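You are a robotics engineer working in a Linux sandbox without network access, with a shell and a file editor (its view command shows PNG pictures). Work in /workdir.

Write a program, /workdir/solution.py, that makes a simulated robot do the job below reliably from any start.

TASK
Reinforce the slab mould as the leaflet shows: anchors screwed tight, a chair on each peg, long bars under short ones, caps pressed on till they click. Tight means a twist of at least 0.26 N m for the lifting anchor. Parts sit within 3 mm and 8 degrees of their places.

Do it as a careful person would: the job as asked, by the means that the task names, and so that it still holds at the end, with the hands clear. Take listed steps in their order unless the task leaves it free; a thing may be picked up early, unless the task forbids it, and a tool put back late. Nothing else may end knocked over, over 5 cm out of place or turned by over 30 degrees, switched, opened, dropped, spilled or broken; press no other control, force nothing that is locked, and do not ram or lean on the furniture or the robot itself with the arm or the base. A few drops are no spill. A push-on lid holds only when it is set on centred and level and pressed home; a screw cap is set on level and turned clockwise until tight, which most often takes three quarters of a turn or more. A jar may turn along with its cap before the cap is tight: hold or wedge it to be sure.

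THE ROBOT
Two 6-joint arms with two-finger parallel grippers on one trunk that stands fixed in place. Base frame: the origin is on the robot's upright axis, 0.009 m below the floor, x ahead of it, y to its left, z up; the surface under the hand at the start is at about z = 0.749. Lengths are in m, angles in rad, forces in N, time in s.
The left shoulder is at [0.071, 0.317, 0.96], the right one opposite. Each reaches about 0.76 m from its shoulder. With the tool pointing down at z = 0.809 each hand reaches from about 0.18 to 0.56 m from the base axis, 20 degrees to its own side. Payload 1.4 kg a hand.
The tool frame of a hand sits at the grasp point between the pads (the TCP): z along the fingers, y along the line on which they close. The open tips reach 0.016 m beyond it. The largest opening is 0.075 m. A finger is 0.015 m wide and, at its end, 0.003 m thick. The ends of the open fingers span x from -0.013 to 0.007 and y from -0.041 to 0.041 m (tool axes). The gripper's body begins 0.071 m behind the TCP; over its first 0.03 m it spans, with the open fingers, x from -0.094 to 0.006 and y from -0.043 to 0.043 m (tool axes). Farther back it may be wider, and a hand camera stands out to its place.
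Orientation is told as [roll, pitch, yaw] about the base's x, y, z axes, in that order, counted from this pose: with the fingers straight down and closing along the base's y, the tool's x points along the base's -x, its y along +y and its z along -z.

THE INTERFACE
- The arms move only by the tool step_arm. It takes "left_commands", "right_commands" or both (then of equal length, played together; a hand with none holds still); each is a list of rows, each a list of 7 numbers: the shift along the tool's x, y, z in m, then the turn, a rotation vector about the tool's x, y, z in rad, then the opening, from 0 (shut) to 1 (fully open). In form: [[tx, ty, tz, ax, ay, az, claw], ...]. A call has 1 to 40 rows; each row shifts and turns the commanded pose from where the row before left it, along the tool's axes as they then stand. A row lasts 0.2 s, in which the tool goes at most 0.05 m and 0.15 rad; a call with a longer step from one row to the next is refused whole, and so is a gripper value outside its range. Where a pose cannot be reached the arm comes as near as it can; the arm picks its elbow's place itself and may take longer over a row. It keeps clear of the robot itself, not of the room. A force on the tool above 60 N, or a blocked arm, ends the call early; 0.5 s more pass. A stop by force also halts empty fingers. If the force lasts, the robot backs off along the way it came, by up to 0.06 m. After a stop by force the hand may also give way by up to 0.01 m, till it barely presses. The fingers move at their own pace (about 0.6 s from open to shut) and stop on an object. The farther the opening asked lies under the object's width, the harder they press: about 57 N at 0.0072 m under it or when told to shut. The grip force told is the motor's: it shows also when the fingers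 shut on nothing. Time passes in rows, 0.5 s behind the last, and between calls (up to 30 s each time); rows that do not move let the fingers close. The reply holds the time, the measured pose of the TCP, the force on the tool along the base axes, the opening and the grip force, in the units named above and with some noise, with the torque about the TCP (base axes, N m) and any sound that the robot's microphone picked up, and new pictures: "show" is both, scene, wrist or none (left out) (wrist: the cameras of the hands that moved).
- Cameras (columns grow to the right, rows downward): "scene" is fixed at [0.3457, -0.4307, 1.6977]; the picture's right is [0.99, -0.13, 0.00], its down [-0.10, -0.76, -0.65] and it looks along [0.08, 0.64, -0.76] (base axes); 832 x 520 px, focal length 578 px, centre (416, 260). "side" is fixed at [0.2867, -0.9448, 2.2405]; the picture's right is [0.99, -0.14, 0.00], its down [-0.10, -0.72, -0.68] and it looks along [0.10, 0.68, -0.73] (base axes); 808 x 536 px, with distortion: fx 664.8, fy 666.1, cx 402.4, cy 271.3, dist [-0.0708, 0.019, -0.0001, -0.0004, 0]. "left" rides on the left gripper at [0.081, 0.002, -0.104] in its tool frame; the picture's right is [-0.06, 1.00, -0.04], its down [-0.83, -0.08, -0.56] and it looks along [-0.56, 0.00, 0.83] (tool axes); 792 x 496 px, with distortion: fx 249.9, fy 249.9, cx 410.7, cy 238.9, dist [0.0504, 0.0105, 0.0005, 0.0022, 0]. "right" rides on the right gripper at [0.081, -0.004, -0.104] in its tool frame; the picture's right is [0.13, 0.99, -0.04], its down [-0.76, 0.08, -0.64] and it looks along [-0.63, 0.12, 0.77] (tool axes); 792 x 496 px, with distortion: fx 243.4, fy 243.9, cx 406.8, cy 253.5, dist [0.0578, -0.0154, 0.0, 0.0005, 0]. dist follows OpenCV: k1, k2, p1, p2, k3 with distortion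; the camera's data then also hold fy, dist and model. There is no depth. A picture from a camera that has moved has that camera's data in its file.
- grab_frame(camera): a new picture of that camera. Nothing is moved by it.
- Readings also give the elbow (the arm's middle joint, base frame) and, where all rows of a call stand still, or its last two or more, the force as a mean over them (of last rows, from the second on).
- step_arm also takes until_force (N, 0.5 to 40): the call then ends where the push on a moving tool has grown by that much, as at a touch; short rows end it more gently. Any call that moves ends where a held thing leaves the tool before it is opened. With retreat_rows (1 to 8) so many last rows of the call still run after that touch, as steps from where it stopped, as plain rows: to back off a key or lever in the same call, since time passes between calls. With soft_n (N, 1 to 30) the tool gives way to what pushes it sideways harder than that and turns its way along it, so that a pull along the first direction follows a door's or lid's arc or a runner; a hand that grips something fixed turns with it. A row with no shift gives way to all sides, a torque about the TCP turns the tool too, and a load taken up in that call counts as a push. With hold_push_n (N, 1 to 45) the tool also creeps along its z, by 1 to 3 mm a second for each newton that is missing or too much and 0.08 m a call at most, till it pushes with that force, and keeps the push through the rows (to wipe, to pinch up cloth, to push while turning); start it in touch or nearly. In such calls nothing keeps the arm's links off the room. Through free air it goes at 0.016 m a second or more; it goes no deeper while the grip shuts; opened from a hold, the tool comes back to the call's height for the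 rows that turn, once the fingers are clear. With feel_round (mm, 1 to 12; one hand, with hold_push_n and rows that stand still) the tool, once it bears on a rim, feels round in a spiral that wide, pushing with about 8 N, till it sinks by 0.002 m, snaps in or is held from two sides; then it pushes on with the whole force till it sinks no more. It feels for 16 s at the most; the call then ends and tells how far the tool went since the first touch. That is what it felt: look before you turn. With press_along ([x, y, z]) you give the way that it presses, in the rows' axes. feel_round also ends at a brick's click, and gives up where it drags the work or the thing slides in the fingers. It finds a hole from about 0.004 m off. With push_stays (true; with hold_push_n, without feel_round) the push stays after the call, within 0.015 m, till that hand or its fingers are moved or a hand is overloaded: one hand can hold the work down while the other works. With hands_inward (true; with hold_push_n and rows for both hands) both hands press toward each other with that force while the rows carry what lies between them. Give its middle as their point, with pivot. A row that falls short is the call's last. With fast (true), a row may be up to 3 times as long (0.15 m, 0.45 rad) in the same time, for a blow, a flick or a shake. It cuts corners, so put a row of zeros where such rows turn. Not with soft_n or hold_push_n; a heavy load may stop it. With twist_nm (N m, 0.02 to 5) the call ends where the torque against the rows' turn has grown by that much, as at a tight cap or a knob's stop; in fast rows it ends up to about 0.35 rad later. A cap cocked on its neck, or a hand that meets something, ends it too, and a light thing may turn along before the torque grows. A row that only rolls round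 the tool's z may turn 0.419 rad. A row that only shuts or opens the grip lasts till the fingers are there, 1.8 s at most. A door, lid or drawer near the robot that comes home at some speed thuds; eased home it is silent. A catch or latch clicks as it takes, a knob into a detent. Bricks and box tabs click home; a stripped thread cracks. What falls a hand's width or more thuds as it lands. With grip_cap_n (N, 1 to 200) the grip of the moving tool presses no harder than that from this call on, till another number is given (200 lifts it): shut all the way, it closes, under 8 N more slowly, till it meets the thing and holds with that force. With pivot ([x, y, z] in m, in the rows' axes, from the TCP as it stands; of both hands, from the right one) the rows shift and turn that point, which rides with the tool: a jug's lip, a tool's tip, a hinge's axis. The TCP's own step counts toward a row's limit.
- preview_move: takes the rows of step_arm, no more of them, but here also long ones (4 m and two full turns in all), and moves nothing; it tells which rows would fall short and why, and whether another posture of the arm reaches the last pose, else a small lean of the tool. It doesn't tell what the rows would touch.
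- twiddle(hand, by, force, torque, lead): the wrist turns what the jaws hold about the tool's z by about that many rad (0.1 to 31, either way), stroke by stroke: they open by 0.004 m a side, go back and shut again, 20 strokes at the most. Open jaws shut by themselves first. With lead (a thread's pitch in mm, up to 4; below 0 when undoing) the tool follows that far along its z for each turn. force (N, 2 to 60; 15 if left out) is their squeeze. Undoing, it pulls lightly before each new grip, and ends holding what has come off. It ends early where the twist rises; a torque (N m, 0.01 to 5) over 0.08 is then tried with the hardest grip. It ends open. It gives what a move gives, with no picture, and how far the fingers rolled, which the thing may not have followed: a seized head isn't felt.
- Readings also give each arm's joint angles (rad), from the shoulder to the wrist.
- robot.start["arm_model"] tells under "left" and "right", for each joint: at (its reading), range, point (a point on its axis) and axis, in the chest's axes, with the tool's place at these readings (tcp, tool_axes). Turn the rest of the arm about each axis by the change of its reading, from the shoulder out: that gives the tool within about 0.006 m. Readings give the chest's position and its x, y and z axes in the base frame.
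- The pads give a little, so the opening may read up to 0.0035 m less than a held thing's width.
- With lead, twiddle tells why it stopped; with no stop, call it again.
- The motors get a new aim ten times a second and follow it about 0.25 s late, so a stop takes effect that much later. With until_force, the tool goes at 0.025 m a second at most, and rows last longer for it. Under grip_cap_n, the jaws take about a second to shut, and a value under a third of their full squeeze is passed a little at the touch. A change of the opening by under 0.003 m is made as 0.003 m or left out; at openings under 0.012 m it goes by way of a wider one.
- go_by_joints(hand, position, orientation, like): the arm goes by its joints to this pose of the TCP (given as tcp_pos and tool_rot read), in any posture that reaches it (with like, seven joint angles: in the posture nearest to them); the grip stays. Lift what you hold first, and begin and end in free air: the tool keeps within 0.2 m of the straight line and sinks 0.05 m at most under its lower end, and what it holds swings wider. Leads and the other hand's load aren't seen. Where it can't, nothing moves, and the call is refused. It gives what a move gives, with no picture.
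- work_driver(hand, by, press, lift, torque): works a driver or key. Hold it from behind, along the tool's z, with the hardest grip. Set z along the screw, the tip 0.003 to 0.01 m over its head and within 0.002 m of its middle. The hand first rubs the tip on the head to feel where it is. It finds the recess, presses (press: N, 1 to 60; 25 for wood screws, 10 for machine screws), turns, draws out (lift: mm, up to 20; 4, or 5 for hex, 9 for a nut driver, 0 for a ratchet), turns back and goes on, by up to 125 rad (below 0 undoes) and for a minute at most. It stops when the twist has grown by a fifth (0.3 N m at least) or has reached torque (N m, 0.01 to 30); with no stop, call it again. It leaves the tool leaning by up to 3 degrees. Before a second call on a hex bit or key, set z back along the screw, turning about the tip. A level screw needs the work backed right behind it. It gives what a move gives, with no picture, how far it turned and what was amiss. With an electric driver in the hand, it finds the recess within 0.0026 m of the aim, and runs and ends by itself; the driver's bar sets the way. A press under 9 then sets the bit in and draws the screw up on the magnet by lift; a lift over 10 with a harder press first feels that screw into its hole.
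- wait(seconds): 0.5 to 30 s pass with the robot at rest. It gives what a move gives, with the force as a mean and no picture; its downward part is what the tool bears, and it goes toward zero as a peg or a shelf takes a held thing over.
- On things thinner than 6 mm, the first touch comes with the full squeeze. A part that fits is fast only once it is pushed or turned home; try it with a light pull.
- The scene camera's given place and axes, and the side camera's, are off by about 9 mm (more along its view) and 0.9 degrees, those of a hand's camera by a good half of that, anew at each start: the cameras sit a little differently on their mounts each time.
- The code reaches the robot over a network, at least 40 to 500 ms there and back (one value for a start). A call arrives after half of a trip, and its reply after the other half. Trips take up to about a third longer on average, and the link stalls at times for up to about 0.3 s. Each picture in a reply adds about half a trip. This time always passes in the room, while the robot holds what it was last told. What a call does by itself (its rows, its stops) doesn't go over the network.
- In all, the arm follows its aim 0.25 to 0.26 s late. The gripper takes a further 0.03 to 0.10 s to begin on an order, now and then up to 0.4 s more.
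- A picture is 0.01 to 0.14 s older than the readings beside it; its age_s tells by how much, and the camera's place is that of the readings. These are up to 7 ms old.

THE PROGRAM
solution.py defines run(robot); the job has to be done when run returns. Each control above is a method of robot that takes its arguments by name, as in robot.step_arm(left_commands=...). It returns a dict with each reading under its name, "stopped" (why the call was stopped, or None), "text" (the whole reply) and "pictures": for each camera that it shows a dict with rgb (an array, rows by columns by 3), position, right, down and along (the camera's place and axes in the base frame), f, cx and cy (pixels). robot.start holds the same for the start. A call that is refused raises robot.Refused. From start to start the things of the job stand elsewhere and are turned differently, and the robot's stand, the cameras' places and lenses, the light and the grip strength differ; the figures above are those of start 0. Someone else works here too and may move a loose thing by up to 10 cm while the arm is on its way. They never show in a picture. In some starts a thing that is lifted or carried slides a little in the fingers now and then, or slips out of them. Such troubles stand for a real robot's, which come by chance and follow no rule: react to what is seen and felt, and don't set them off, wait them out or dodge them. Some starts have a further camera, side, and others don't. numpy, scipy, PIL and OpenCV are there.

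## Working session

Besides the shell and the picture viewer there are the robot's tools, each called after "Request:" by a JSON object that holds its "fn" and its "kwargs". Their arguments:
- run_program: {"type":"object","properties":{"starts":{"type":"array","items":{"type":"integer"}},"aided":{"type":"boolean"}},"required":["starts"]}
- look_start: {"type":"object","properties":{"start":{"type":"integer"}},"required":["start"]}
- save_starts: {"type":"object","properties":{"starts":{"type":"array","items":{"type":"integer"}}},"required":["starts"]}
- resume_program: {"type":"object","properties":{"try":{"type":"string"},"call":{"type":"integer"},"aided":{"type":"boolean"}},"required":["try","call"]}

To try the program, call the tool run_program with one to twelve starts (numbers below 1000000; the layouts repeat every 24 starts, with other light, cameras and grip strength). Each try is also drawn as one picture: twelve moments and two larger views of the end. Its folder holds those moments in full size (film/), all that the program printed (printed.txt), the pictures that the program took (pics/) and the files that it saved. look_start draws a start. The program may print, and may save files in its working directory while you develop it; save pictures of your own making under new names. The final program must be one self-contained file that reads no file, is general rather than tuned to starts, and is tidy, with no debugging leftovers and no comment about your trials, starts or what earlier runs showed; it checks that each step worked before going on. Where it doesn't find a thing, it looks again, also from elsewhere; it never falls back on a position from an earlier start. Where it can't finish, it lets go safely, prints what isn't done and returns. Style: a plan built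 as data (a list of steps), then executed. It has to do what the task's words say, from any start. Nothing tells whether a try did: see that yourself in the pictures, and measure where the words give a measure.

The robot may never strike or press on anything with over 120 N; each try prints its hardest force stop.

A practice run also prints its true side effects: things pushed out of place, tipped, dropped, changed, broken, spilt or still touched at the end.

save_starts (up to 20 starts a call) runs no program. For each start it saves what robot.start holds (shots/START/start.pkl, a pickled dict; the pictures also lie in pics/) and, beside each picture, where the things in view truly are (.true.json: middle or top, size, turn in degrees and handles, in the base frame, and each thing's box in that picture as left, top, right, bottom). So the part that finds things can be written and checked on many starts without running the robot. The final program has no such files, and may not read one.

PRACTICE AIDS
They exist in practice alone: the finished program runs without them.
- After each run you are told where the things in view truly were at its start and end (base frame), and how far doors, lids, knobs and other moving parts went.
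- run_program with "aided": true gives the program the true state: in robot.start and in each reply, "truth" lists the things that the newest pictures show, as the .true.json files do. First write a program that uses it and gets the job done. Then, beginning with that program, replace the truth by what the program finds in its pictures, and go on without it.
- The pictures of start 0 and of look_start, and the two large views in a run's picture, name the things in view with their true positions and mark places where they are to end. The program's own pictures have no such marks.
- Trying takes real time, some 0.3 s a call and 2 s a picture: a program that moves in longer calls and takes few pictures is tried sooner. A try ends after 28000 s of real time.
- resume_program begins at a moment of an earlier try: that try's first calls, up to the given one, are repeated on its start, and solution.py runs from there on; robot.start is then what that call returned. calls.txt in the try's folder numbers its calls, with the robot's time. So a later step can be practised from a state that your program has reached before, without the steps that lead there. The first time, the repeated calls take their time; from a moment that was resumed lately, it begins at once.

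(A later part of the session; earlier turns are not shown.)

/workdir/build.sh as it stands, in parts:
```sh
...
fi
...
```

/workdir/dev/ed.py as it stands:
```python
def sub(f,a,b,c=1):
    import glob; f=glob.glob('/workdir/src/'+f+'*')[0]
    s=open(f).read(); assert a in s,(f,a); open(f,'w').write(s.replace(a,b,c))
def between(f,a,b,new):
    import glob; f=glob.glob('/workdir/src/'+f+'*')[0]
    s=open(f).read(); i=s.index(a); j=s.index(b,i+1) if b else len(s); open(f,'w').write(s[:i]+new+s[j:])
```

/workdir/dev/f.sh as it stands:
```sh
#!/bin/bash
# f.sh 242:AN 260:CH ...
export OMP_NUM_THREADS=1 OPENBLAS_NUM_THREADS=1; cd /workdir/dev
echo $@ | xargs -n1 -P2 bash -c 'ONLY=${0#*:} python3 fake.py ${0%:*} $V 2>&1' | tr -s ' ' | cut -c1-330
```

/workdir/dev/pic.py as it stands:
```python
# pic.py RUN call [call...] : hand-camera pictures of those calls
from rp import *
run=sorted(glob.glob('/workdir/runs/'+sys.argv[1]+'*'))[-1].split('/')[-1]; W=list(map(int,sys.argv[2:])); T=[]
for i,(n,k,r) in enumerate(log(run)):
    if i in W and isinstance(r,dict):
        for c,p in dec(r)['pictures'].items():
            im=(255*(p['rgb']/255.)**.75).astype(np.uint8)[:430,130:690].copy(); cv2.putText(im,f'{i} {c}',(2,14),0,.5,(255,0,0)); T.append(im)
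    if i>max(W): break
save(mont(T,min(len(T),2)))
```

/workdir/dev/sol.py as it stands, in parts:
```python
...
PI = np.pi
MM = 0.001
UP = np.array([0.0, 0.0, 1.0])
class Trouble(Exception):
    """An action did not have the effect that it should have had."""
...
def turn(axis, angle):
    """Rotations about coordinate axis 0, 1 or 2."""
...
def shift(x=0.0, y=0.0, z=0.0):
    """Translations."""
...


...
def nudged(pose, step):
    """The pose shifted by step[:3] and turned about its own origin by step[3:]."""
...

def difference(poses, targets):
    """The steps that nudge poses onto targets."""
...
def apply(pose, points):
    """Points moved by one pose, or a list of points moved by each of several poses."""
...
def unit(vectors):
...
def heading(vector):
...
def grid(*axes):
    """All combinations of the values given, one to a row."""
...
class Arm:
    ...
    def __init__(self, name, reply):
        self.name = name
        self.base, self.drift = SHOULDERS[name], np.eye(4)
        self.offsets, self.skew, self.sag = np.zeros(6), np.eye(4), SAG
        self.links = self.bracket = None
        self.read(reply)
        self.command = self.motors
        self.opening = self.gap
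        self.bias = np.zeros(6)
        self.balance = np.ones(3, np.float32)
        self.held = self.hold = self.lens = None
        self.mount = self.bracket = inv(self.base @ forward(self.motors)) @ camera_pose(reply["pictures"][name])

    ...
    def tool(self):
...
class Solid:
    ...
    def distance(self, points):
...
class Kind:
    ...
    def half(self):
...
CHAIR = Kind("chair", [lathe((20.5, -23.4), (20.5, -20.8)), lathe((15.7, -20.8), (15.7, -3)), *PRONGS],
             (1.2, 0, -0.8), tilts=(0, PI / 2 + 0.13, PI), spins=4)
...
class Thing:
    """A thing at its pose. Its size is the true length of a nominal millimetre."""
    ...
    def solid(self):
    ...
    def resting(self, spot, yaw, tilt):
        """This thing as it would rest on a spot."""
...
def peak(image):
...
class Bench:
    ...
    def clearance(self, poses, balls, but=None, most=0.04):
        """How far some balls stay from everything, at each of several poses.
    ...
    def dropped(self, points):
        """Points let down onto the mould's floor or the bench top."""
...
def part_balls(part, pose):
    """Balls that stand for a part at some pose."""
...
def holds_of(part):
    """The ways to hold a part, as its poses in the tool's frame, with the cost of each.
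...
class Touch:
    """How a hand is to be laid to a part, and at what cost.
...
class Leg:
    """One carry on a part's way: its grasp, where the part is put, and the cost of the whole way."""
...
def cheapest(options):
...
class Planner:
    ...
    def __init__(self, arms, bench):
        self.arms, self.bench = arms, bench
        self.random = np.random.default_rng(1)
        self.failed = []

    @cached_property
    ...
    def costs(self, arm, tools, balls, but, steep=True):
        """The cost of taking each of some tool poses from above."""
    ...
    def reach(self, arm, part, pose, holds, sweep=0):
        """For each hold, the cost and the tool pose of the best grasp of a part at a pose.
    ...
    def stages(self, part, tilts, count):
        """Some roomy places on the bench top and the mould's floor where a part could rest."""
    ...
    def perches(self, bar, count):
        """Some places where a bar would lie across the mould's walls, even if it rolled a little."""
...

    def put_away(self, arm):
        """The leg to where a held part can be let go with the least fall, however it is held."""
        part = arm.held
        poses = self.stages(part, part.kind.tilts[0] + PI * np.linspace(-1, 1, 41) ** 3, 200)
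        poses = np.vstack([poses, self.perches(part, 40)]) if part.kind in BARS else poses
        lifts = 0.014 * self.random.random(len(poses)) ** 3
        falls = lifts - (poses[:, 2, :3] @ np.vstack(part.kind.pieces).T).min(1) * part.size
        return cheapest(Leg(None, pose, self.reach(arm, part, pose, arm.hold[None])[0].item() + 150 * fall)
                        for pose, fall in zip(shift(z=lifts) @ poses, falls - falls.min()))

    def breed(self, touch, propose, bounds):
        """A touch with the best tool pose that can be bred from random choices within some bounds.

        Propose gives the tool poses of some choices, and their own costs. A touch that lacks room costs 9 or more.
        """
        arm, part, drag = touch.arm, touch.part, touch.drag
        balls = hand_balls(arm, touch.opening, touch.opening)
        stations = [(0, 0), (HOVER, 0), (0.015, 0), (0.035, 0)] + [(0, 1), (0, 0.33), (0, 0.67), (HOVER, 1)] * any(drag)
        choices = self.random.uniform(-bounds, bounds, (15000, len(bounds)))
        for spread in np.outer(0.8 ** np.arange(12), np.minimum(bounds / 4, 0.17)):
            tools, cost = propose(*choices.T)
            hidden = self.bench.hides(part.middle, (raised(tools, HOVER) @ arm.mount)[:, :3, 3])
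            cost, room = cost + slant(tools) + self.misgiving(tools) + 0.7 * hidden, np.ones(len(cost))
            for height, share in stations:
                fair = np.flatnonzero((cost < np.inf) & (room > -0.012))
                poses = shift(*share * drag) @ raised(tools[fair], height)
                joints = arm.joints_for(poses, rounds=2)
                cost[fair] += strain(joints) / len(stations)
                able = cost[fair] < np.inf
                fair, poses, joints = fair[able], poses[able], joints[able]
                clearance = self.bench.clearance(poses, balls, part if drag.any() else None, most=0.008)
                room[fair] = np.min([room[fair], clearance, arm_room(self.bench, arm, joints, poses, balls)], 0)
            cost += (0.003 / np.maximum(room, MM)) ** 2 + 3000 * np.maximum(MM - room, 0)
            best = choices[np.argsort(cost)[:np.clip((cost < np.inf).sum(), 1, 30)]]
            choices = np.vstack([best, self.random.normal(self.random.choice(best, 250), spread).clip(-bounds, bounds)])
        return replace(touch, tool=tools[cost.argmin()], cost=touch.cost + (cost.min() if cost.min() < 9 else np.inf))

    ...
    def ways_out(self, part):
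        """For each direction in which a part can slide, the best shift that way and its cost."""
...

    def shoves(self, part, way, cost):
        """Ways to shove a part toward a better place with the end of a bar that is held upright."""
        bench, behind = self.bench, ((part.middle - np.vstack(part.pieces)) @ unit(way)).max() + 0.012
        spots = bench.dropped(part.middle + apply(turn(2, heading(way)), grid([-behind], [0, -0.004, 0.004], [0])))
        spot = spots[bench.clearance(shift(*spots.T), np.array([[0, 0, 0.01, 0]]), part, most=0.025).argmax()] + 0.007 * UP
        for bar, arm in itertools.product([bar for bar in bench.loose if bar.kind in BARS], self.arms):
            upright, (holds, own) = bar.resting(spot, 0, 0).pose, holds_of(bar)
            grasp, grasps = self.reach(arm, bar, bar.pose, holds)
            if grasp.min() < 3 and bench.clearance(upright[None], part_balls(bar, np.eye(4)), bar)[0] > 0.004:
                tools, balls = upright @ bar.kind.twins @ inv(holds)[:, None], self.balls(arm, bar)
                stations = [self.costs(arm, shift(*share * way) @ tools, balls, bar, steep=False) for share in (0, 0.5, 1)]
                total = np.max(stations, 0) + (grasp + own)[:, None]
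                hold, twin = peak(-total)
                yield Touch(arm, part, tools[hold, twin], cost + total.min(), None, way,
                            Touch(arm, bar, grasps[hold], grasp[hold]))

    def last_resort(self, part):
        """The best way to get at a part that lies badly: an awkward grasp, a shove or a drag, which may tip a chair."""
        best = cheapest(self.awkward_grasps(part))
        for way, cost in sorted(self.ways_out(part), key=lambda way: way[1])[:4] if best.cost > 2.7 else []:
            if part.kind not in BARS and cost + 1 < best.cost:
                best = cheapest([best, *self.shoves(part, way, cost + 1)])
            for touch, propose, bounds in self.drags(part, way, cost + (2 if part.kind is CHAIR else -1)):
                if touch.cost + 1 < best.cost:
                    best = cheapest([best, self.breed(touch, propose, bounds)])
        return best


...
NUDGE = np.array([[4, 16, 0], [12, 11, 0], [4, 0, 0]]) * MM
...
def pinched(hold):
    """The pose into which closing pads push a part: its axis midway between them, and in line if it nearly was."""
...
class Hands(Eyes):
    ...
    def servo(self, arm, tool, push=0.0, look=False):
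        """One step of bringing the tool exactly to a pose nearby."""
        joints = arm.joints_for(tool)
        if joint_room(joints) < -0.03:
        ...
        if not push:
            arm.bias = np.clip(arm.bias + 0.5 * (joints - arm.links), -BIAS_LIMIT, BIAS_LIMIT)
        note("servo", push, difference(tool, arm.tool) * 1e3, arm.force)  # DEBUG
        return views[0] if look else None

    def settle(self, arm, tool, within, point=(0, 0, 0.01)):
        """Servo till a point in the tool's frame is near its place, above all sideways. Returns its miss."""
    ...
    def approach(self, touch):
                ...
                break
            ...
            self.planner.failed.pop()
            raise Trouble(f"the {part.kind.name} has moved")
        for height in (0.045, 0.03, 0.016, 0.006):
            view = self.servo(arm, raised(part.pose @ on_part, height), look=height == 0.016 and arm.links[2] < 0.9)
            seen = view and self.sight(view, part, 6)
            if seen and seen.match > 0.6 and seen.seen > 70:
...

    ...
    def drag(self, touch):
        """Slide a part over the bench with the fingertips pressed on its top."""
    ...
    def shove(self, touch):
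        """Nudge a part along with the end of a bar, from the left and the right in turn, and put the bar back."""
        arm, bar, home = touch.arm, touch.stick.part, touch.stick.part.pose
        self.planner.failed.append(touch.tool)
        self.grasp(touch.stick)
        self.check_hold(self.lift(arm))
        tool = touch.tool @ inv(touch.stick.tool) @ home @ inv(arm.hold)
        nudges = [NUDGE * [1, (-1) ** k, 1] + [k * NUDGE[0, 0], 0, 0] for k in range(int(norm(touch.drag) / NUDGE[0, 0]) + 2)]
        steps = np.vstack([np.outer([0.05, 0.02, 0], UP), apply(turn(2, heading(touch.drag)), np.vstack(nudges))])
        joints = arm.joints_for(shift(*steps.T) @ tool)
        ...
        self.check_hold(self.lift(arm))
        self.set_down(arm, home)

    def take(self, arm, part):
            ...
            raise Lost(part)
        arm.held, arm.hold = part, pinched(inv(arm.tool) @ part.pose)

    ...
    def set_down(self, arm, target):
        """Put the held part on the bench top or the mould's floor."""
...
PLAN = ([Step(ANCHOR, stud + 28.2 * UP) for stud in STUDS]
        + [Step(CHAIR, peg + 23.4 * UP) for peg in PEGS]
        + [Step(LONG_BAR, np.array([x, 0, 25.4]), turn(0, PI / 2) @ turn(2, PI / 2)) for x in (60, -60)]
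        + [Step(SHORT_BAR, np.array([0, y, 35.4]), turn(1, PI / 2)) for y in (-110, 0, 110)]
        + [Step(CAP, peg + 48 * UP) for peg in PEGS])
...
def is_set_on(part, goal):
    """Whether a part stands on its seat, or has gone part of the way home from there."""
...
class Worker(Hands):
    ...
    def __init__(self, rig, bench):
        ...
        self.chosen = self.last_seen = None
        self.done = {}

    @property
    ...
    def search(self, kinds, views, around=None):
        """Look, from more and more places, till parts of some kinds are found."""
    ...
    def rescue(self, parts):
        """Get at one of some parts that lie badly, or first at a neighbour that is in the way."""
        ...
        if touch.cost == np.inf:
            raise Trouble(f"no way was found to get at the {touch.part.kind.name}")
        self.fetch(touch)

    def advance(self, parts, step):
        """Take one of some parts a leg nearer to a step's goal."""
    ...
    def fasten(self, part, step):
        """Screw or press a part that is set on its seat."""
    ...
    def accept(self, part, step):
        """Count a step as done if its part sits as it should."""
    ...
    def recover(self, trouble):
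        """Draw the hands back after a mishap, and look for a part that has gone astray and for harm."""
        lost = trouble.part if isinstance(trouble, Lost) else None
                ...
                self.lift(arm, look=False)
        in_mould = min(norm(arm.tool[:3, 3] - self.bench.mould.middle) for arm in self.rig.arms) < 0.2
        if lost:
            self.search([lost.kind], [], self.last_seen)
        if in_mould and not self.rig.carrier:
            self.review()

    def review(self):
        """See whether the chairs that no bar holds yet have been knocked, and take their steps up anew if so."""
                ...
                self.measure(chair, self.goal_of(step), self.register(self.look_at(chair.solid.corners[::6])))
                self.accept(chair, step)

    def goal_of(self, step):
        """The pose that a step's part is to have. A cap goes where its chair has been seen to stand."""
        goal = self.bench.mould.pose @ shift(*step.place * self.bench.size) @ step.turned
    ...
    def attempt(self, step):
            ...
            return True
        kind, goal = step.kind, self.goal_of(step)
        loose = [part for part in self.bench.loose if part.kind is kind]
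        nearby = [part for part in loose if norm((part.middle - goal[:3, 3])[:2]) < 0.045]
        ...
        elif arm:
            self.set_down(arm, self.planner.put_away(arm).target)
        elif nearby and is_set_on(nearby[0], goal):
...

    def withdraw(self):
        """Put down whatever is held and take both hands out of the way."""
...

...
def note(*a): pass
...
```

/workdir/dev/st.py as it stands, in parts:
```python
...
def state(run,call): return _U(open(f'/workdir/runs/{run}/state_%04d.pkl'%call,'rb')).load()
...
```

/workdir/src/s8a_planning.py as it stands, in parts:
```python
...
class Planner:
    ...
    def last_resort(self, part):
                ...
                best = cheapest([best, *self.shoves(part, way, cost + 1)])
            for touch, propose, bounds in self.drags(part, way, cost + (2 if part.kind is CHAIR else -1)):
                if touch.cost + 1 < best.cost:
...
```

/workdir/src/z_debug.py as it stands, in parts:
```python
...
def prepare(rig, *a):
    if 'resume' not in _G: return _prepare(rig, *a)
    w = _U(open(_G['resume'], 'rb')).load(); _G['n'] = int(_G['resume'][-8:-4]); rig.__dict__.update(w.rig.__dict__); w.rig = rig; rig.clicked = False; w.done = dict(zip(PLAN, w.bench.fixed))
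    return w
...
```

View /workdir/v/a.png

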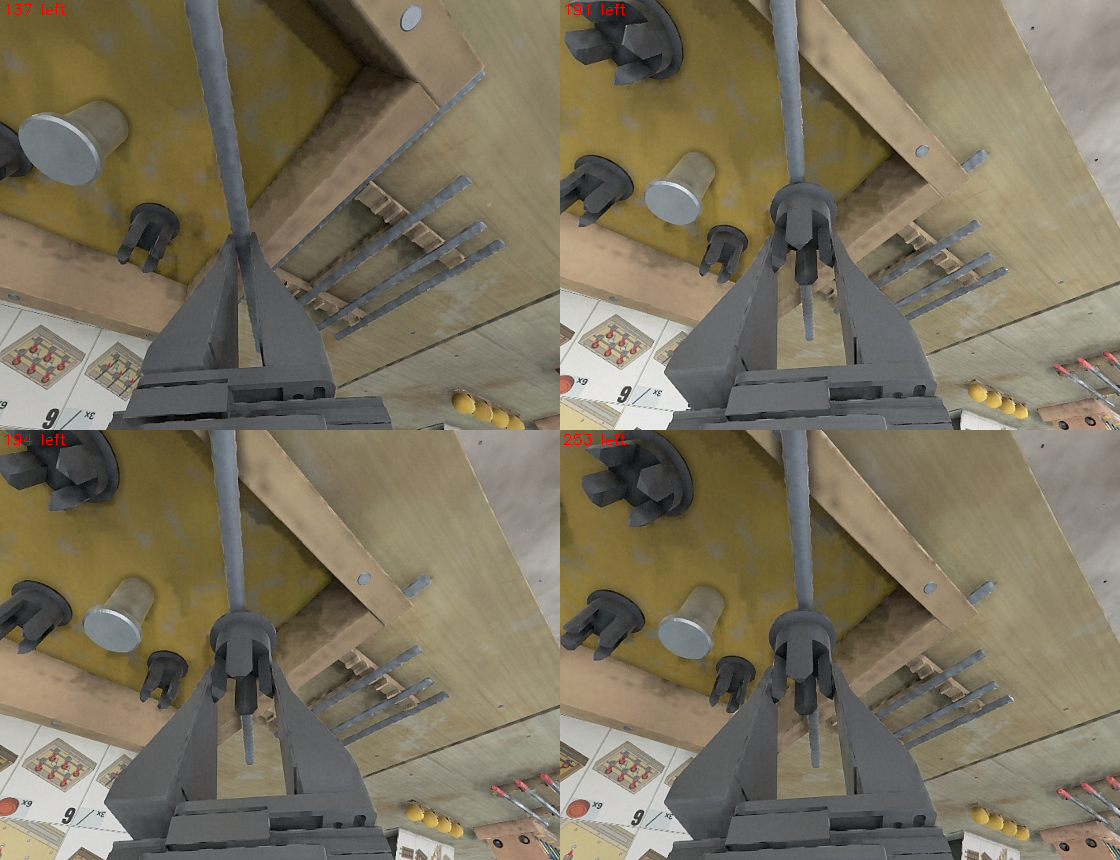

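```bash
cd /workdir; cat runs/03[67]*/notes.txt | grep -E "^[0-9]+ servo 0.00" | sed 's/[][]/ /g' | awk '{m=sqrt($4*$4+$5*$5+$6*$6); b=int(m/3); h[b>8?8:b]++} END{for(i=0;i<9;i++) print i*3,h[i]}'; grep -E "^[0-9]+ servo 0.00" runs/03[67]*/notes.txt | sed 's/[][]/ /g' | awk '{m=sqrt($4*$4+$5*$5+$6*$6); if(m>15) print $1,$4,$5,$6,"F",$10,$11,$12}' | grep -v start330 | head -40
```

```text
0 5643
3 911
6 171
9 320
12 7
15 
18 1
21 
24 6
runs/037_start335/notes.txt:175 1.5 -1.9 19.6 F -1.6 -10.1 22.4
runs/037_start335/notes.txt:176 0.1 -3.8 27.1 F -3.8 -14.9 33.8
runs/037_start335/notes.txt:177 -1.8 -3.6 32.8 F -4.4 -17.9 39.0
runs/037_start335/notes.txt:178 -3.1 -3.2 32.5 F -3.2 -16.2 40.9
runs/037_start335/notes.txt:179 -2.9 -3.2 32.4 F -4.2 -16.6 40.8
runs/037_start335/notes.txt:180 -2.9 -3.2 32.4 F -5.2 -16.1 40.0
runs/037_start335/notes.txt:181 -2.9 -3.2 32.4 F -4.4 -17.1 41.1
```

```bash
cd /workdir; awk '($1>=150 && $1<=200)' runs/037_start335/notes.txt | grep -v register | cut -c1-130 | grep -vE "^1(5[2-9]|7[7-9]|8[0]) servo"; cd dev; python3 pic.py 037_start335 172 173
```

```text
150 inspect anchor 0.83 556 [-0.3 0.1 -1.2 4.1 -3.5 0.0]
150 SITS anchor [-0.4 0.0 -1.2 4.5 -3.0 0.0]
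150 STEP 1 anchor at 0, 55 mm cpu 89.20
150 LEG left inf True [0.219 -0.179 0.756] [0.404 0.083 0.792]
150 PUSH 0.26 right [0.219 -0.179 0.756] [0.4 0.0 2.7 0.4 0.0 1.9] [0.037 -0.047 0]
153 sight anchor 0.78 140 [0.5 -0.6 0.0 0.0 0.0 -3.1]
160 drag [37.0 -47.2 0.0] [38.2 -56.0 -6.1]
169 search [] [('anchor', 0.65), ('anchor', 0.57), ('anchor', 0.53)]
169 LEG left inf True [0.218 -0.196 0.756] [0.404 0.083 0.792]
169 ODD 0.66 right [0.218 -0.196 0.756] [0.2 0.5 2.3 0.6 0.3 0.4] [0 0 0]
172 sight anchor 0.82 215 [1.0 2.5 0.0 -0.0 0.0 173.6]
173 servo 0.00 [0.2 -0.4 0.1 4.6 5.7 -6.9] [-2.8 0.0 0.8]
174 servo 0.00 [1.3 -1.0 7.2 5.1 -0.0 -1.3] [-0.1 -5.2 8.5]
175 servo 0.00 [1.5 -1.9 19.6 14.9 0.4 -2.5] [-1.6 -10.1 22.4]
176 servo 0.00 [0.1 -3.8 27.1 13.4 8.9 -2.7] [-3.8 -14.9 33.8]
181 servo 0.00 [-2.9 -3.2 32.4 26.9 21.8 -10.9] [-4.4 -17.1 41.1]
181 TROUBLE the fingers don't get round the anchor 
182 LEG left inf True [0.219 -0.193 0.756] [0.404 0.083 0.792]
182 ODD 1.68 right [0.219 -0.193 0.756] [0.2 0.6 2.3 0.6 0.4 0.3] [0 0 0]
184 sight anchor 0.88 200 [-0.2 0.7 0.0 0.0 0.0 17.2]
185 servo 0.00 [-1.2 -2.1 0.1 -7.8 6.6 1.4] [-0.5 -1.5 1.3]
186 servo 0.00 [0.4 0.0 -0.2 -0.1 -0.9 -2.6] [0.6 -0.8 1.8]
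187 servo 0.00 [0.368 0.778 0.012 -0.764 -1.1 -0.176] [1.7 -0.2 1.0]
188 servo 0.00 [-0.0 0.5 -0.2 0.8 -0.5 4.0] [-0.5 -0.5 -0.3]
189 servo 0.00 [0.8 -0.2 -1.2 -0.8 -4.2 -2.2] [0.3 -0.4 2.0]
190 servo 0.00 [-1.7 -0.2 -0.2 -2.7 6.1 -0.8] [-1.0 -2.1 1.8]
191 servo 0.00 [2.0 0.4 -0.5 0.3 -3.2 2.0] [-1.7 0.1 -1.4]
192 servo 0.00 [-0.725 -0.381 0.522 -0.207 -0.825 0.537] [2.4 -0.3 -1.8]
193 take 34.73
194 hold 37.40 0.45 197 [-0.3 2.6 -0.1 6.9 -1.8 -18.8]
194 LEG right 5.56 False None [0.566 -0.449 0.756]
196 hold 37.40 0.98 147 [-0.9 3.8 0.0 48.6 55.7 -131.4]
196 TROUBLE the anchor has slid in the fingers 
196 LEG right 4.50 False None [0.447 -0.44 0.756]
198 hold 37.40 0.97 148 [0.0 -0.1 0.2 0.7 6.0 0.7]
199 servo 0.00 [-3.0 0.1 -5.0 3.3 16.7 0.2] [-5.1 2.9 -2.7]
200 servo 0.00 [-2.2 -0.1 -1.8 -5.0 2.6 0.0] [-4.4 2.2 -1.0]
```

View /workdir/v/a.png

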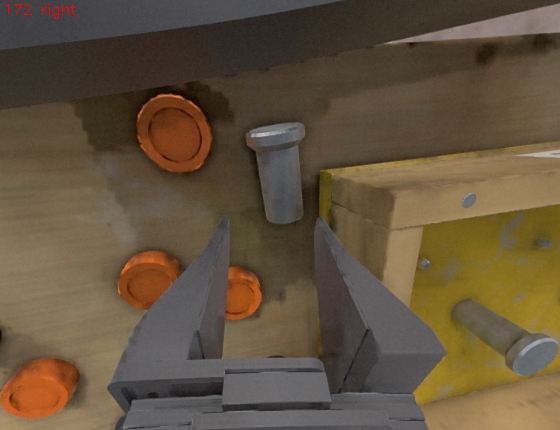

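```bash
cd /workdir/dev; cat > e5.py <<'E'
from ed import *
between('s8a','    def shoves(','    def last_resort(','''    def shoves(self, part, way, cost):
        """Ways to shove a part toward a better place with the end of a bar that is held upright."""
        bench, behind = self.bench, ((part.middle - np.vstack(part.pieces)) @ unit(way)).max() + 0.012
        spots = bench.dropped(part.middle + apply(turn(2, heading(way)), grid([-behind], [0, -0.004, 0.004], [0])))
        spot = spots[bench.clearance(shift(*spots.T), np.array([[0, 0, 0.01, 0]]), part, most=0.025).argmax()]
        for bar, arm in itertools.product([bar for bar in bench.loose if bar.kind in BARS], self.arms):
            upright, (holds, own) = bar.resting(spot + 0.007 * UP, 0, 0).pose, holds_of(bar)
            grasp, grasps = self.reach(arm, bar, bar.pose, holds[own < 0.4])
            if grasp.min() > 3 or bench.clearance(upright[None], part_balls(bar, np.eye(4)), bar)[0] < 0.004:
                continue
            tools, balls = upright @ bar.kind.twins @ inv(holds[own < 0.4])[:, None], self.balls(arm, bar) + [0, 0, 0, 0.008]
            shares = np.linspace(0, 1, int(norm(way) / 0.02) + 2)
            total = np.maximum.accumulate([self.costs(arm, shift(*share * way) @ tools, balls, bar, steep=False)
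                                           for share in shares]) + (grasp + 8 * (1 - shares[:, None]))[..., None]
            last, hold, twin = peak(-total[1:])
            yield Touch(arm, part, tools[hold, twin], cost + total[1:].min(), None, way * shares[1 + last],
                        Touch(arm, bar, grasps[hold], grasp[hold]))

''')
between('s8a','    def put_away(','    def breed(','''    def put_away(self, arm):
        """The leg to where a held part can be let go with the least fall, however it is held.

        A bar goes back to about where it was taken from, if it can.
        """
        part = arm.held
        poses = self.stages(part, part.kind.tilts[0] + PI * np.linspace(-1, 1, 41) ** 3, 200)
        lifts = 0.014 * self.random.random(len(poses)) ** 3
        falls = lifts - (poses[:, 2, :3] @ np.vstack(part.kind.pieces).T).min(1) * part.size
        options = list(zip(shift(z=lifts) @ poses, 150 * (falls - falls.min(initial=1))))
        if part.kind in BARS:
            options += [(arm.origin @ shift(z=slide), 20 * abs(slide) - 3) for slide in np.arange(-3, 4) * 0.01]
            options += [(pose, 3) for pose in self.perches(part, 40)]
        return cheapest(Leg(None, pose, cost + self.reach(arm, part, pose, arm.hold[None])[0].item()) for pose, cost in options)

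''')
sub('s2','self.held = self.hold = self.lens = None','self.held = self.hold = self.origin = self.lens = None')
sub('s8b','''        arm.held, arm.hold = part, pinched(inv(arm.tool) @ part.pose)''','''        arm.held, arm.hold, arm.origin = part, pinched(inv(arm.tool) @ part.pose), part.pose''')
sub('s8b','''        self.set_down(arm, home)''','''        self.set_down(arm, self.planner.put_away(arm).target)''')
sub('s8b','''        arm, bar, home = touch.arm, touch.stick.part, touch.stick.part.pose
''','''        arm, upright = touch.arm, touch.tool @ inv(touch.stick.tool) @ touch.stick.part.pose
''')
sub('s8b','''        tool = touch.tool @ inv(touch.stick.tool) @ home @ inv(arm.hold)
        nudges = [NUDGE * [1, (-1) ** k, 1] + [k * NUDGE[0, 0], 0, 0] for k in range(int(norm(touch.drag) / NUDGE[0, 0]) + 2)]
''','''        tool = upright @ inv(arm.hold)
        nudges = [NUDGE * [1, (-1) ** k, 1] + [ahead, 0, 0] for k, ahead in enumerate(np.arange(0, norm(touch.drag), 0.004))]
''')
sub('s8b','''        note("servo", push, difference(tool, arm.tool) * 1e3, arm.force)  # DEBUG
''','''        note("servo", push, difference(tool, arm.tool) * 1e3, arm.force)  # DEBUG
        if not push and norm((arm.tool - tool)[:3, 3]) > 0.018:
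            raise Trouble(f"the {arm.name} hand has met something")
''')
sub('s8b','''            raise Trouble(f"the {part.kind.name} has moved")
''','''            raise Trouble(f"the {part.kind.name} has moved")
        if self.bench.clearance((part.pose @ on_part)[None], self.balls(arm), part)[0] < -0.002:
            raise Trouble(f"the hand lacks room at the {part.kind.name}")
''')
sub('s9','''        self.done = {}
''','''        self.done, self.jostled = {}, False
''')
sub('s9','''            raise Trouble(f"no way was found to get at the {touch.part.kind.name}")
''','''            raise Trouble(f"no way was found to get at the {touch.part.kind.name}")
        self.jostled |= touch.drag.any()
''')
sub('s9','''        in_mould = min(norm(arm.tool[:3, 3] - self.bench.mould.middle) for arm in self.rig.arms) < 0.2
        if lost:
            self.search([lost.kind], [], self.last_seen)
        if in_mould and not self.rig.carrier:
            self.review()
''','''            self.jostled |= norm(arm.tool[:3, 3] - self.bench.mould.middle) < 0.2
        if lost:
            self.search([lost.kind], [], self.last_seen)
''')
sub('s9','''and look for a part that has gone astray and for harm.''','''and look for a part that has gone astray.''')
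sub('s9','''                self.accept(chair, step)

''','''                self.accept(chair, step)
        self.jostled = False

''')
between('s9','''        kind, goal = step.kind, self.goal_of(step)
        loose''','    def withdraw','''        kind, goal, arm = step.kind, self.goal_of(step), self.rig.carrier
        loose = [part for part in self.bench.loose if part.kind is kind]
        nearby = [part for part in loose if norm((part.middle - goal[:3, 3])[:2]) < 0.045]
        shaft = part_balls(Thing(kind, goal, self.bench.size), goal)[:, :3] + np.arange(8)[:, None, None] * 0.01 * UP
        strays = [part for part in self.bench.loose if part.kind is not kind and part.solid.distance(shaft).min() < 0.005]
        if arm and arm.held.kind is kind:
            self.advance([arm.held], step)
        elif arm:
            self.set_down(arm, self.planner.put_away(arm).target)
        elif self.jostled:
            self.review()
        elif strays:
            self.rescue(strays)
        elif nearby and is_set_on(nearby[0], goal):
            self.fasten(nearby[0], step)
        elif loose:
            self.advance(nearby or [part for part in loose if part is self.chosen] or loose, step)
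        else:
            self.search([kind], [], self.last_seen)
        return step in self.done

''')
sub('z_','w.done = dict(zip(PLAN, w.bench.fixed))','w.done = dict(zip(PLAN, w.bench.fixed)); w.jostled = False')
E
python3 e5.py; cd ..; ./build.sh; cd dev; export OMP_NUM_THREADS=1; (python3 t62.py 260 242  > /tmp/a1 2>&1 &  python3 t62.py 258 252 243 > /tmp/a2 2>&1; wait); cat /tmp/a1 /tmp/a2 | sed "s/'l', //g; s/'s', //g"
```

```text
20 chair [159  -4  23]
   way [ 0. 60. -0.] 8.8 [(9.3), (9.1), (inf), (inf), (inf)] 1s
   way [23. 55. -0.] 8.8 [(9.4), (9.1), (inf), (inf), (inf)] 1s
   way [42. 42. -0.] 8.8 [] 0s
   way [55. 23. -0.] 9.0 [] 0s
  -> left 10.1 [ 0.015  0.058 -0.   ] True [-0.695  1.187  1.187 -1.097  1.085  0.236] 6s
20 chair [161 -77  23]
   way [  -0. -180.    0.] 2.0 [(3.6), (4.1), (inf), (inf), (inf)] 1s
   way [  52. -125.    0.] 2.5 [(4.0), (6.4), (inf), (inf), (inf)] 1s
   way [ 64. -64.   0.] 4.0 [] 0s
   way [ 55. -23.  -0.] 5.0 [] 0s
  -> left 4.6 [-0.046 -0.174  0.   ] True [-0.304  0.977  1.444 -0.734 -0.662  0.12 ] 6s
2 anchor [ 179 -113   15]
   way [ -0. -60.  -0.] 7.9 [(8.0), (9.0), (9.2)] 1s
   way [ 0. 90.  0.] 8.3 [(8.4), (11.6), (11.1)] 1s
   way [23. 55.  0.] 8.3 [(8.5), (9.2), (10.2)] 1s
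   way [ 55. -23.   0.] 8.5 [] 0s
  -> left 9.0 [ 0.006 -0.06   0.   ] True [-0.658  0.98   1.515 -0.902  0.686 -0.043] 18s
18 chair [ 330 -376   23]
   way [-55.  23.   0.] 4.0 [(inf), (inf), (inf)] 0s
   way [-42. -42.   0.] 4.2 [(inf), (inf), (inf)] 0s
   way [-42.  42.   0.] 4.7 [(inf), (inf), (inf)] 0s
   way [-34. -83.   0.] 4.7 [(inf), (inf), (inf)] 0s
  -> right 6.1 [0. 0. 0.] False [ 0.058  1.512  0.437  0.047  0.187 -0.364] 3s
18 chair [ 191 -136   23]
   way [-34. -83.   0.] 2.8 [(6.7), (inf), (inf)] 1s
   way [ -0. -60.   0.] 3.5 [(4.0), (8.0), (inf)] 0s
   way [ 23. -55.   0.] 3.8 [(4.5), (inf), (inf)] 0s
   way [ 42. -42.  -0.] 4.5 [(7.1), (inf), (inf)] 0s
  -> right 4.0 [0. 0. 0.] False [0.321 1.294 0.77  0.164 0.407 0.189] 4s
12 chair [ 166 -183   23]
   way [ 21. -21.  -0.] 2.0 [] 0s
   way [ -0. -30.  -0.] 2.0 [(2.2), (2.3), (4.1), (3.4), (4.0)] 1s
   way [ 11. -28.  -0.] 2.0 [(2.2), (2.4), (8.1), (3.6), (7.9)] 1s
   way [-11. -28.  -0.] 2.1 [(2.4), (2.6), (inf), (7.8), (inf)] 1s
  -> right 2.8 [0. 0. 0.] False [ 0.373  1.214  0.768  0.684 -0.232  0.896] 3s
12 chair [176 -46  23]
   way [  0. 300.   0.] 4.0 [(4.7), (4.9), (8.1), (6.5), (7.6)] 2s
   way [23. 55.  0.] 4.2 [(4.4), (4.5), (6.1), (5.9), (6.0)] 1s
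   way [28. 11.  0.] 4.3 [(4.5), (4.6), (5.9), (5.1), (5.2)] 1s
   way [21. 21.  0.] 4.9 [(5.1), (5.2), (6.9), (6.2), (6.3)] 1s
  -> left 4.2 [0. 0. 0.] False [-0.306  1.334  0.582  0.596 -0.224 -0.144] 3s
3 chair [-168 -121   23]
   way [  0. 300.   0.] 5.2 [(6.0), (6.4), (6.1), (6.1), (6.5)] 3s
   way [ -0. -60.  -0.] 7.3 [(7.5), (7.6), (7.8), (7.8), (8.5)] 1s
   way [ 6. 14. -0.] 9.0 [(9.2), (9.3), (10.2), (10.2), (10.6)] 0s
   way [  6. -14.  -0.] 9.0 [(9.2), (9.3), (9.6), (9.6), (10.2)] 0s
  -> left 7.0 [ 0.066  0.293 -0.   ] True [-0.771  0.146  2.229  0.549 -0.682 -1.733] 8s
```

```bash
cd /workdir/dev; cat > e6.py <<'E'
from ed import *
sub('s2','self.held = self.hold = self.origin = self.lens = None','self.held = self.hold = self.lens = None')
sub('s8b','''        arm.held, arm.hold, arm.origin = part, pinched(inv(arm.tool) @ part.pose), part.pose''','''        arm.held, arm.hold = part, pinched(inv(arm.tool) @ part.pose)
        self.planner.origins.setdefault(part, part.pose)''')
sub('s8a','        self.failed = []\n','        self.failed, self.origins = [], {}\n')
sub('s8a','arm.origin @','self.origins[part] @')
sub('s8a','A bar goes back to about where it was taken from, if it can.','The mould is kept free if it can be, and a bar goes back to the rack.')
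sub('s8a','''        options = list(zip(shift(z=lifts) @ poses, 150 * (falls - falls.min(initial=1))))
''','''        in_mould = self.bench.dropped(poses[:, :3, 3])[:, 2] > self.bench.height + MM
        options = list(zip(shift(z=lifts) @ poses, 150 * (falls - falls.min(initial=1)) + 1.5 * in_mould))
''')
E
python3 e6.py; cd ..; ./build.sh; cat dev/fake.py | head -70; V=v timeout 500 dev/f.sh 260:CH 243:CH | tail -30
```

```text
# kinematic dry run of the whole job on a surveyed scene; perception and physics are stubbed
from rp import *
import copy, traceback
def dry(n, verbose=False, first=0):
    rig,b,views,truth=scene(n); S=dict(calls=0,looks=0,turn=0,out=[],worst=(1,''))
    for p in b.parts:
        if p.kind in BARS: p.move(shift(z=max(0,b.height+5*b.size-p.middle[2]))@p.pose)
    for a in rig.arms: a.held=None; a.drift=np.eye(4); a.torque=np.zeros(3); a.force=np.zeros(3); a.command=a.motors=a.links=PARKED[a.name].copy(); a.lens.hand
    def play(paths,pace=1,rest=0,look=False,**o):
        S['calls']+=1; V=[]
        for a,path in paths.items():
            assert np.isfinite(np.array(path)).all() and len(path), path
            a.rows_along(path,pace); before=a.tool
            a.motors=a.links=np.array(path[-1],float); a.gap=a.opening; a.torque=np.zeros(3)
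            if 'twist_nm' in o:
                S['turn']+=(heading(before[:3,1])-heading(a.tool[:3,1]))%(2*PI)
                if S['turn']>23: a.torque=np.array([0,0,.6]); S['turn']=0
            if a.opening<.003:
                if a.held: a.gap=WIDTHS[a.held.kind][0]*b.size
                else:
                    near=[p for p in b.parts if p.solid.distance(apply(a.tool,grid([-.015,-.007,0,.004],[0],[0,.007,.0125]))).min()<0.0 and not S.get('shut')]
                    if near: a.gap=WIDTHS[min(near,key=lambda p:norm(p.middle-a.tool[:3,3])*(p.kind not in BARS)).kind][0]*b.size
                    elif S.get('shut') and any(p.kind is CAP and p.solid.distance(apply(a.tool,[0,0,.016]))<0 for p in b.parts): rig.clicked=True
            S['shut']=a.opening<.003
            room=b.clearance(a.tool[None],hand_balls(a,a.gap,a.gap),a.held or w.chosen)[0]
            if room<S['worst'][0]: S['worst']=(round(float(room),4),' '.join([(a.held or w.chosen).kind.name]+[f.name for f in traceback.extract_stack()[-5:-2]]))
            if look:
                S['looks']+=1; v=copy.copy(a.lens); v.joints=a.links; v.place(np.zeros(6)); V.append(v)
        return None,V
    rig.clicked=False; sol.ends_met=lambda b,s: b; rig.play=play; rig.command=lambda a,j: setattr(a,'command',j)
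    Thing.fitted=lambda s,*a,**k: replace(s,match=.9,seen=300)
    Bench.unhidden=lambda *a,**k: 1; Eyes.register=lambda s,v: v; Hands.aim=lambda s,a,j,*r,**k: j
    def note(*a):
        if verbose and a[0] not in ('servo','sight','hold','take','inspect','seat','stroke','SITS','press','SNAPPED'): print(*a)
        if a[0]=='TROUBLE': S['out'].append('<%s>'%a[1])
        if a[0]=='LEG': S['out'].append(a[1][0]+'%.0f'%a[2] if a[2]<99 else '')
        if a[0] in('ODD','PUSH','ASIDE','AWAY'): S['out'].append(a[0]+'%.1f'%a[1])
    ro=Mover.roomiest
    def roomiest(s,arm,paths):
        try: return ro(s,arm,paths)
        except Trouble:
            if verbose: print('NOWAY',[(f.name,f.lineno) for f in traceback.extract_stack()[-5:-1]],len(paths),min([s.shortfall(arm,p) for p in paths],default=0),paths and paths[0][0],arm.links)
            pickle.dump((arm.name,paths,[(p.kind.name,p.pose) for p in b.parts],arm.held and b.parts.index(arm.held),arm.hold,arm.gap,arm.opening),open(f'/tmp/noway{n}.pkl','wb')); raise
    Mover.roomiest=roomiest
    sol.note=note; w=Worker(rig,b); t=time.time(); last=None
    for step in PLAN:
        S['out'].append(' '+(step.kind.name[:2].upper()+' ')*(step.kind is not last)); last=step.kind; k=len(S['out'])
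        try:
            if step.kind.name[:2].upper() not in os.environ.get('ONLY','ANCHLOSHCA'): raise Trouble()
            w.do(step)
        except Trouble as e:
            S['out'][k:]=S['out'][k:k+7]+['FAIL']*(len(S['out'])>k); p=[p for p in b.parts if p.kind is step.kind and p not in b.fixed]
            for a in rig.arms: a.held=None; a.command=a.motors=a.links=PARKED[a.name].copy()
            if p: p[0].move(w.goal_of(step)); b.fixed.append(p[0]); w.done[step]=p[0]
    print(n,''.join(S['out']),'| calls',S['calls'],'looks',S['looks'],S['worst'],round(time.time()-t),'s',flush=True)
    return w
if __name__=='__main__':
    sol.ATTEMPTS=10; Worker.search=lambda s,*a: s.chosen not in s.bench.parts and s.bench.parts.append(s.chosen)
    dry(sys.argv[1][-3:],len(sys.argv)>2)
LEG right 1.7819957370125425 True [ 0.6119 -0.2002 0.754 ] [0.3163 0.0061 0.7759]
LEG left inf True [0.2039 0.0191 0.754 ] [0.3667 0.2306 0.7759]
ASIDE 0.5995061206419208 right [ 0.2253 -0.0979 0.7379] [0.6621 0.3772 2.5272 0.1973 0.1117 1.8913] [0. 0. 0.]
LEG left inf True [0.2039 0.0191 0.754 ] [0.3667 0.2306 0.7759]
SHOVE 6.970374202103333 left [0.2039 0.0191 0.754 ] [-0.7713 0.1458 2.2292 0.5492 -0.6816 -1.7335] [ 0.0658 0.2927 -0. ]
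shove [ 65.7548 292.7051 -0. ] [ 65.7548 292.7051 0. ] 228 228
LEG left 5.951923293955259 False [0.2697 0.3118 0.754 ] [ 0.2253 -0.1994 0.754 ]
LEG left 2.4201463596949515 True [ 0.2253 -0.1994 0.754 ] [0.3667 0.2306 0.7759]
243 AN CH l2 r1 r3 r2 r2 ASIDE0.6l6l2 LO SH CA | calls 158 looks 49 (-0.0172, 'chair set_down let_go grip') 43 s
LEG left 1.623536266441374 True [ 0.2733 -0.1481 0.7692] [0.5601 0.0879 0.7916]
LEG right 1.7921433730673622 True [ 0.3725 -0.2186 0.7692] [ 0.5302 -0.0258 0.7916]
LEG right 2.9165316044324507 False [ 0.5211 -0.1415 0.7692] [ 0.3018 -0.1241 0.7692]
LEG left 1.5666081359285235 True [ 0.3018 -0.1241 0.7692] [0.59 0.2015 0.7916]
LEG right 1.8374267780720297 True [ 0.6226 -0.2627 0.7692] [0.4361 0.1205 0.7916]
LEG left inf True [0.6614 0.0563 0.7692] [0.4062 0.0068 0.7916]
PUSH 6.955329308652508 right [ 0.643 -0.0195 0.7692] [ 0.32 1.4127 0.3393 0.8198 0.6837 -1.1487] [ 0.0121 -0.0892 0. ]
drag [ 12.1311 -89.1787 0. ] [ 12.1311 -89.1787 0. ]
LEG right 4.689622908241739 False [ 0.6551 -0.1087 0.7692] [ 0.5084 -0.2839 0.7692]
LEG right 1.252581379921403 True [ 0.5084 -0.2839 0.7692] [0.4062 0.0068 0.7916]
LEG left inf True [0.6614 0.0563 0.7692] [0.466 0.2342 0.7916]
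PUSH 9.505312736938443 left [0.6614 0.0563 0.7692] [-0.3496 1.1963 0.74 0.752 -0.4235 1.6005] [-0.0229 -0.087 0. ]
drag [-22.9195 -87.0327 0. ] [-22.9195 -87.0327 0. ]
LEG left inf True [ 0.6385 -0.0307 0.7692] [0.466 0.2342 0.7916]
PUSH 6.6952895558337175 right [ 0.6385 -0.0307 0.7692] [0.2377 1.4104 0.4287 0.6727 0.566 0.7709] [-0.0229 -0.087 0. ]
drag [-22.9195 -87.0327 0. ] [-22.9196 -87.0327 0. ]
LEG left inf True [ 0.6156 -0.1177 0.7692] [0.466 0.2342 0.7916]
ODD 2.770460945992813 right [ 0.6156 -0.1177 0.7692] [ 0.2867 1.1946 0.7251 0.8396 -0.1231 0.9115] [0. 0. 0.]
LEG right 2.626090946339851 False None [ 0.3175 -0.1419 0.7692]
LEG left 1.3284984783331206 True [ 0.3175 -0.1419 0.7692] [0.466 0.2342 0.7916]
260 AN CH l2 r2 r3l2 r2 PUSH7.0r5r1 PUSH9.5PUSH6.7ODD2.8r3l1 LO SH CA | calls 206 looks 64 (-0.0096, 'chair fetch drag grip') 105 s
```

```bash
cd /workdir/dev; cat > t64.py <<'E'
from st import *
np.set_printoptions(precision=3,suppress=True)
for run,c in (('037_start332',399),('038_start332',491)):
    w=state(run,c); b=w.bench; pl=w.planner; pl.failed=[]
    for p in [p for p in b.loose if p.kind is CHAIR]:
        print(np.round(apply(inv(b.ground),p.middle)/b.size).astype(int))
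        for way,cost in sorted(pl.ways_out(p),key=lambda w:w[1])[:3]:
            s=list(pl.shoves(p,way,cost))
            print('   way',(way@b.ground[:3,:3]*1e3).round(),'%.1f'%cost,[(round(float(x.cost),1),round(float(x.stick.cost),1),round(float(norm(x.drag)),2),round(float(x.tool[2,2]),2)) for x in s][:2],flush=True)
E
python3 t64.py;  V=v ./f.sh 243:CH | head -8
```

```text
[159  -4  23]
   way [ 0. 60.  0.] 8.8 [(10.1, 0.6, 0.06, 0.26), (10.1, 0.5, 0.06, 0.26)]
   way [23. 55.  0.] 8.8 [(12.7, 0.6, 0.04, 0.26), (12.7, 0.5, 0.04, 0.26)]
   way [42. 42.  0.] 8.8 []
[160 -77  23]
   way [  -0. -180.   -0.] 2.0 [(9.1, 0.6, 0.04, 0.26), (9.1, 0.5, 0.04, 0.26)]
   way [  52. -125.   -0.] 2.5 [(8.3, 0.6, 0.06, 0.26), (8.2, 0.5, 0.06, 0.26)]
   way [ 64. -64.  -0.] 4.1 []
[159  -4  23]
   way [  -0. -240.   -0.] 2.9 [(10.9, 0.6, 0.04, 0.26), (10.9, 0.5, 0.04, 0.26)]
   way [  69. -166.   -0.] 3.9 [(11.9, 0.6, 0.02, 0.26), (11.9, 0.5, 0.02, 0.26)]
   way [ 0. 60.  0.] 8.8 [(10.1, 0.6, 0.06, 0.26), (10.1, 0.5, 0.06, 0.26)]
LEG left 1.618946078072073 True [ 0.3274 -0.1688 0.754 ] [0.4639 0.0908 0.7759]
LEG right 1.2569520876711213 True [ 0.5004 -0.2717 0.754 ] [ 0.4387 -0.0214 0.7759]
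LEG right 3.004440544083338 True [ 0.6098 -0.3114 0.754 ] [0.4891 0.2031 0.7759]
LEG right 1.7098804591391508 True [ 0.5585 -0.1125 0.754 ] [0.3415 0.1183 0.7759]
LEG right 1.7819957370125425 True [ 0.6119 -0.2002 0.754 ] [0.3163 0.0061 0.7759]
LEG left inf True [0.2039 0.0191 0.754 ] [0.3667 0.2306 0.7759]
ASIDE 0.5995061206419208 right [ 0.2253 -0.0979 0.7379] [0.6621 0.3772 2.5272 0.1973 0.1117 1.8913] [0. 0. 0.]
LEG left inf True [0.2039 0.0191 0.754 ] [0.3667 0.2306 0.7759]
```

```bash
cd /workdir/dev; cat > e7.py <<'E'
from ed import *
between('s8a','    def shoves(','    def last_resort(','''    def shoves(self, part, way, cost):
        """Ways to shove a part toward a better place with a bar that is held nearly upright, its foot leading."""
        bench, behind = self.bench, ((part.middle - np.vstack(part.pieces)) @ unit(way)).max() + 0.012
        spots = bench.dropped(part.middle + apply(turn(2, heading(way)), grid([-behind], [0, -0.004, 0.004], [0])))
        spot = spots[bench.clearance(shift(*spots.T), np.array([[0, 0, 0.01, 0]]), part, most=0.025).argmax()]
        bars, shares = [bar for bar in bench.loose if bar.kind in BARS], np.linspace(0, 1, int(norm(way) / 0.02) + 2)
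        for bar, arm, lean in itertools.product(bars, self.arms, (0, 0.25)):
            spin = np.cross(UP, lean * unit(spot - arm.base[:3, 3]) - 0.2 * unit(way))
            upright = nudged(shift(*spot), np.r_[0.007 * UP, spin]) @ shift(z=bar.solid.half[2])
            holds = np.array([hold for hold, own in zip(*holds_of(bar)) if own < 0.4])
            grasp, grasps = self.reach(arm, bar, bar.pose, holds)
            if grasp.min() > 3 or bench.clearance(upright[None], part_balls(bar, np.eye(4)), bar)[0] < 0.004:
                continue
            tools, balls = upright @ bar.kind.twins @ inv(holds)[:, None], self.balls(arm, bar) + [0, 0, 0, 0.008]
            stations = [self.costs(arm, shift(*share * way) @ tools, balls, bar, steep=False) for share in shares]
            total = (np.maximum.accumulate(stations) + (grasp + 8 * (1 - shares[:, None]))[..., None])[1:]
            last, hold, twin = peak(-total)
            yield Touch(arm, part, tools[hold, twin], cost + lean + total.min(), None, way * shares[1 + last],
                        Touch(arm, bar, grasps[hold], grasp[hold]))

''')
E
python3 e7.py; cd ..; ./build.sh; cd dev; python3 t64.py; sed -i "s/'ODD','PUSH','ASIDE','AWAY'/'ODD','PUSH','ASIDE','AWAY','SHOVE'/" fake.py;  V=v ./f.sh 260:CH | tail -12
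```

```text
[159  -4  23]
   way [ 0. 60.  0.] 8.8 [(9.7, 0.6, 0.06, 0.19), (10.3, 0.6, 0.06, -0.01)]
   way [23. 55.  0.] 8.8 [(13.4, 0.6, 0.04, 0.11), (13.4, 0.5, 0.04, 0.11)]
   way [42. 42.  0.] 8.8 []
[160 -77  23]
   way [  -0. -180.   -0.] 2.0 [(7.7, 0.6, 0.07, 0.14), (6.9, 0.6, 0.11, -0.01)]
   way [  52. -125.   -0.] 2.5 [(9.8, 0.6, 0.04, 0.07), (9.8, 0.5, 0.04, 0.07)]
   way [ 64. -64.  -0.] 4.1 []
[159  -4  23]
   way [  -0. -240.   -0.] 2.9 [(6.9, 0.6, 0.15, 0.14), (6.0, 0.6, 0.2, -0.02)]
   way [  69. -166.   -0.] 3.9 [(11.6, 0.6, 0.04, 0.06), (11.6, 0.5, 0.04, 0.06)]
   way [ 0. 60.  0.] 8.8 [(9.7, 0.6, 0.06, 0.19), (10.3, 1.0, 0.06, -0.44)]
SHOVE 6.603033627582646 left [ 0.643 -0.0195 0.7692] [-0.4024 0.9197 1.3533 -0.541 0.0001 -0.1682] [-0.0344 -0.1305 0. ]
shove [ -34.3793 -130.5491 0. ] [ -34.6339 -131.5161 0. ] 105 105
LEG right 3.7802209999454033 False [ 0.6086 -0.1501 0.7692] [ 0.373 -0.208 0.7692]
LEG right 1.2525813799214027 True [ 0.373 -0.208 0.7692] [0.4062 0.0068 0.7916]
LEG left inf True [0.6614 0.0563 0.7692] [0.466 0.2342 0.7916]
SHOVE 6.304298264291294 left [0.6614 0.0563 0.7692] [-0.3663 0.8885 1.3337 -0.54 0.3725 -0.1546] [-0.0517 -0.1964 0. ]
shove [ -51.7158 -196.3815 0. ] [ -51.9509 -197.2742 -0. ] 156 156
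LEG left inf True [ 0.6097 -0.1401 0.7692] [0.466 0.2342 0.7916]
ODD 1.5246176707774362 right [ 0.6097 -0.1401 0.7692] [0.1006 1.214 0.778 0.9695 0.3391 1.7873] [0. 0. 0.]
LEG right 2.6306185984936334 False None [ 0.2861 -0.1671 0.7692]
LEG left 1.3963301532165806 True [ 0.2861 -0.1671 0.7692] [0.466 0.2342 0.7916]
260 AN CH l2 r2 r3l2 r2 SHOVE6.6r4r1 SHOVE6.3ODD1.5r3l1 LO SH CA | calls 204 looks 66 (-0.0003, 'chair grasp take grip') 59 s
```

```bash
cd /workdir; sed -i 's/cost + (2 if part.kind is CHAIR else -1)/cost + (3 if part.kind is CHAIR else -1)/' src/s8a_planning.py; ./build.sh; df -h /workdir | tail -1
```

```text
/dev/vda        252G   17G   65G  21% /
```

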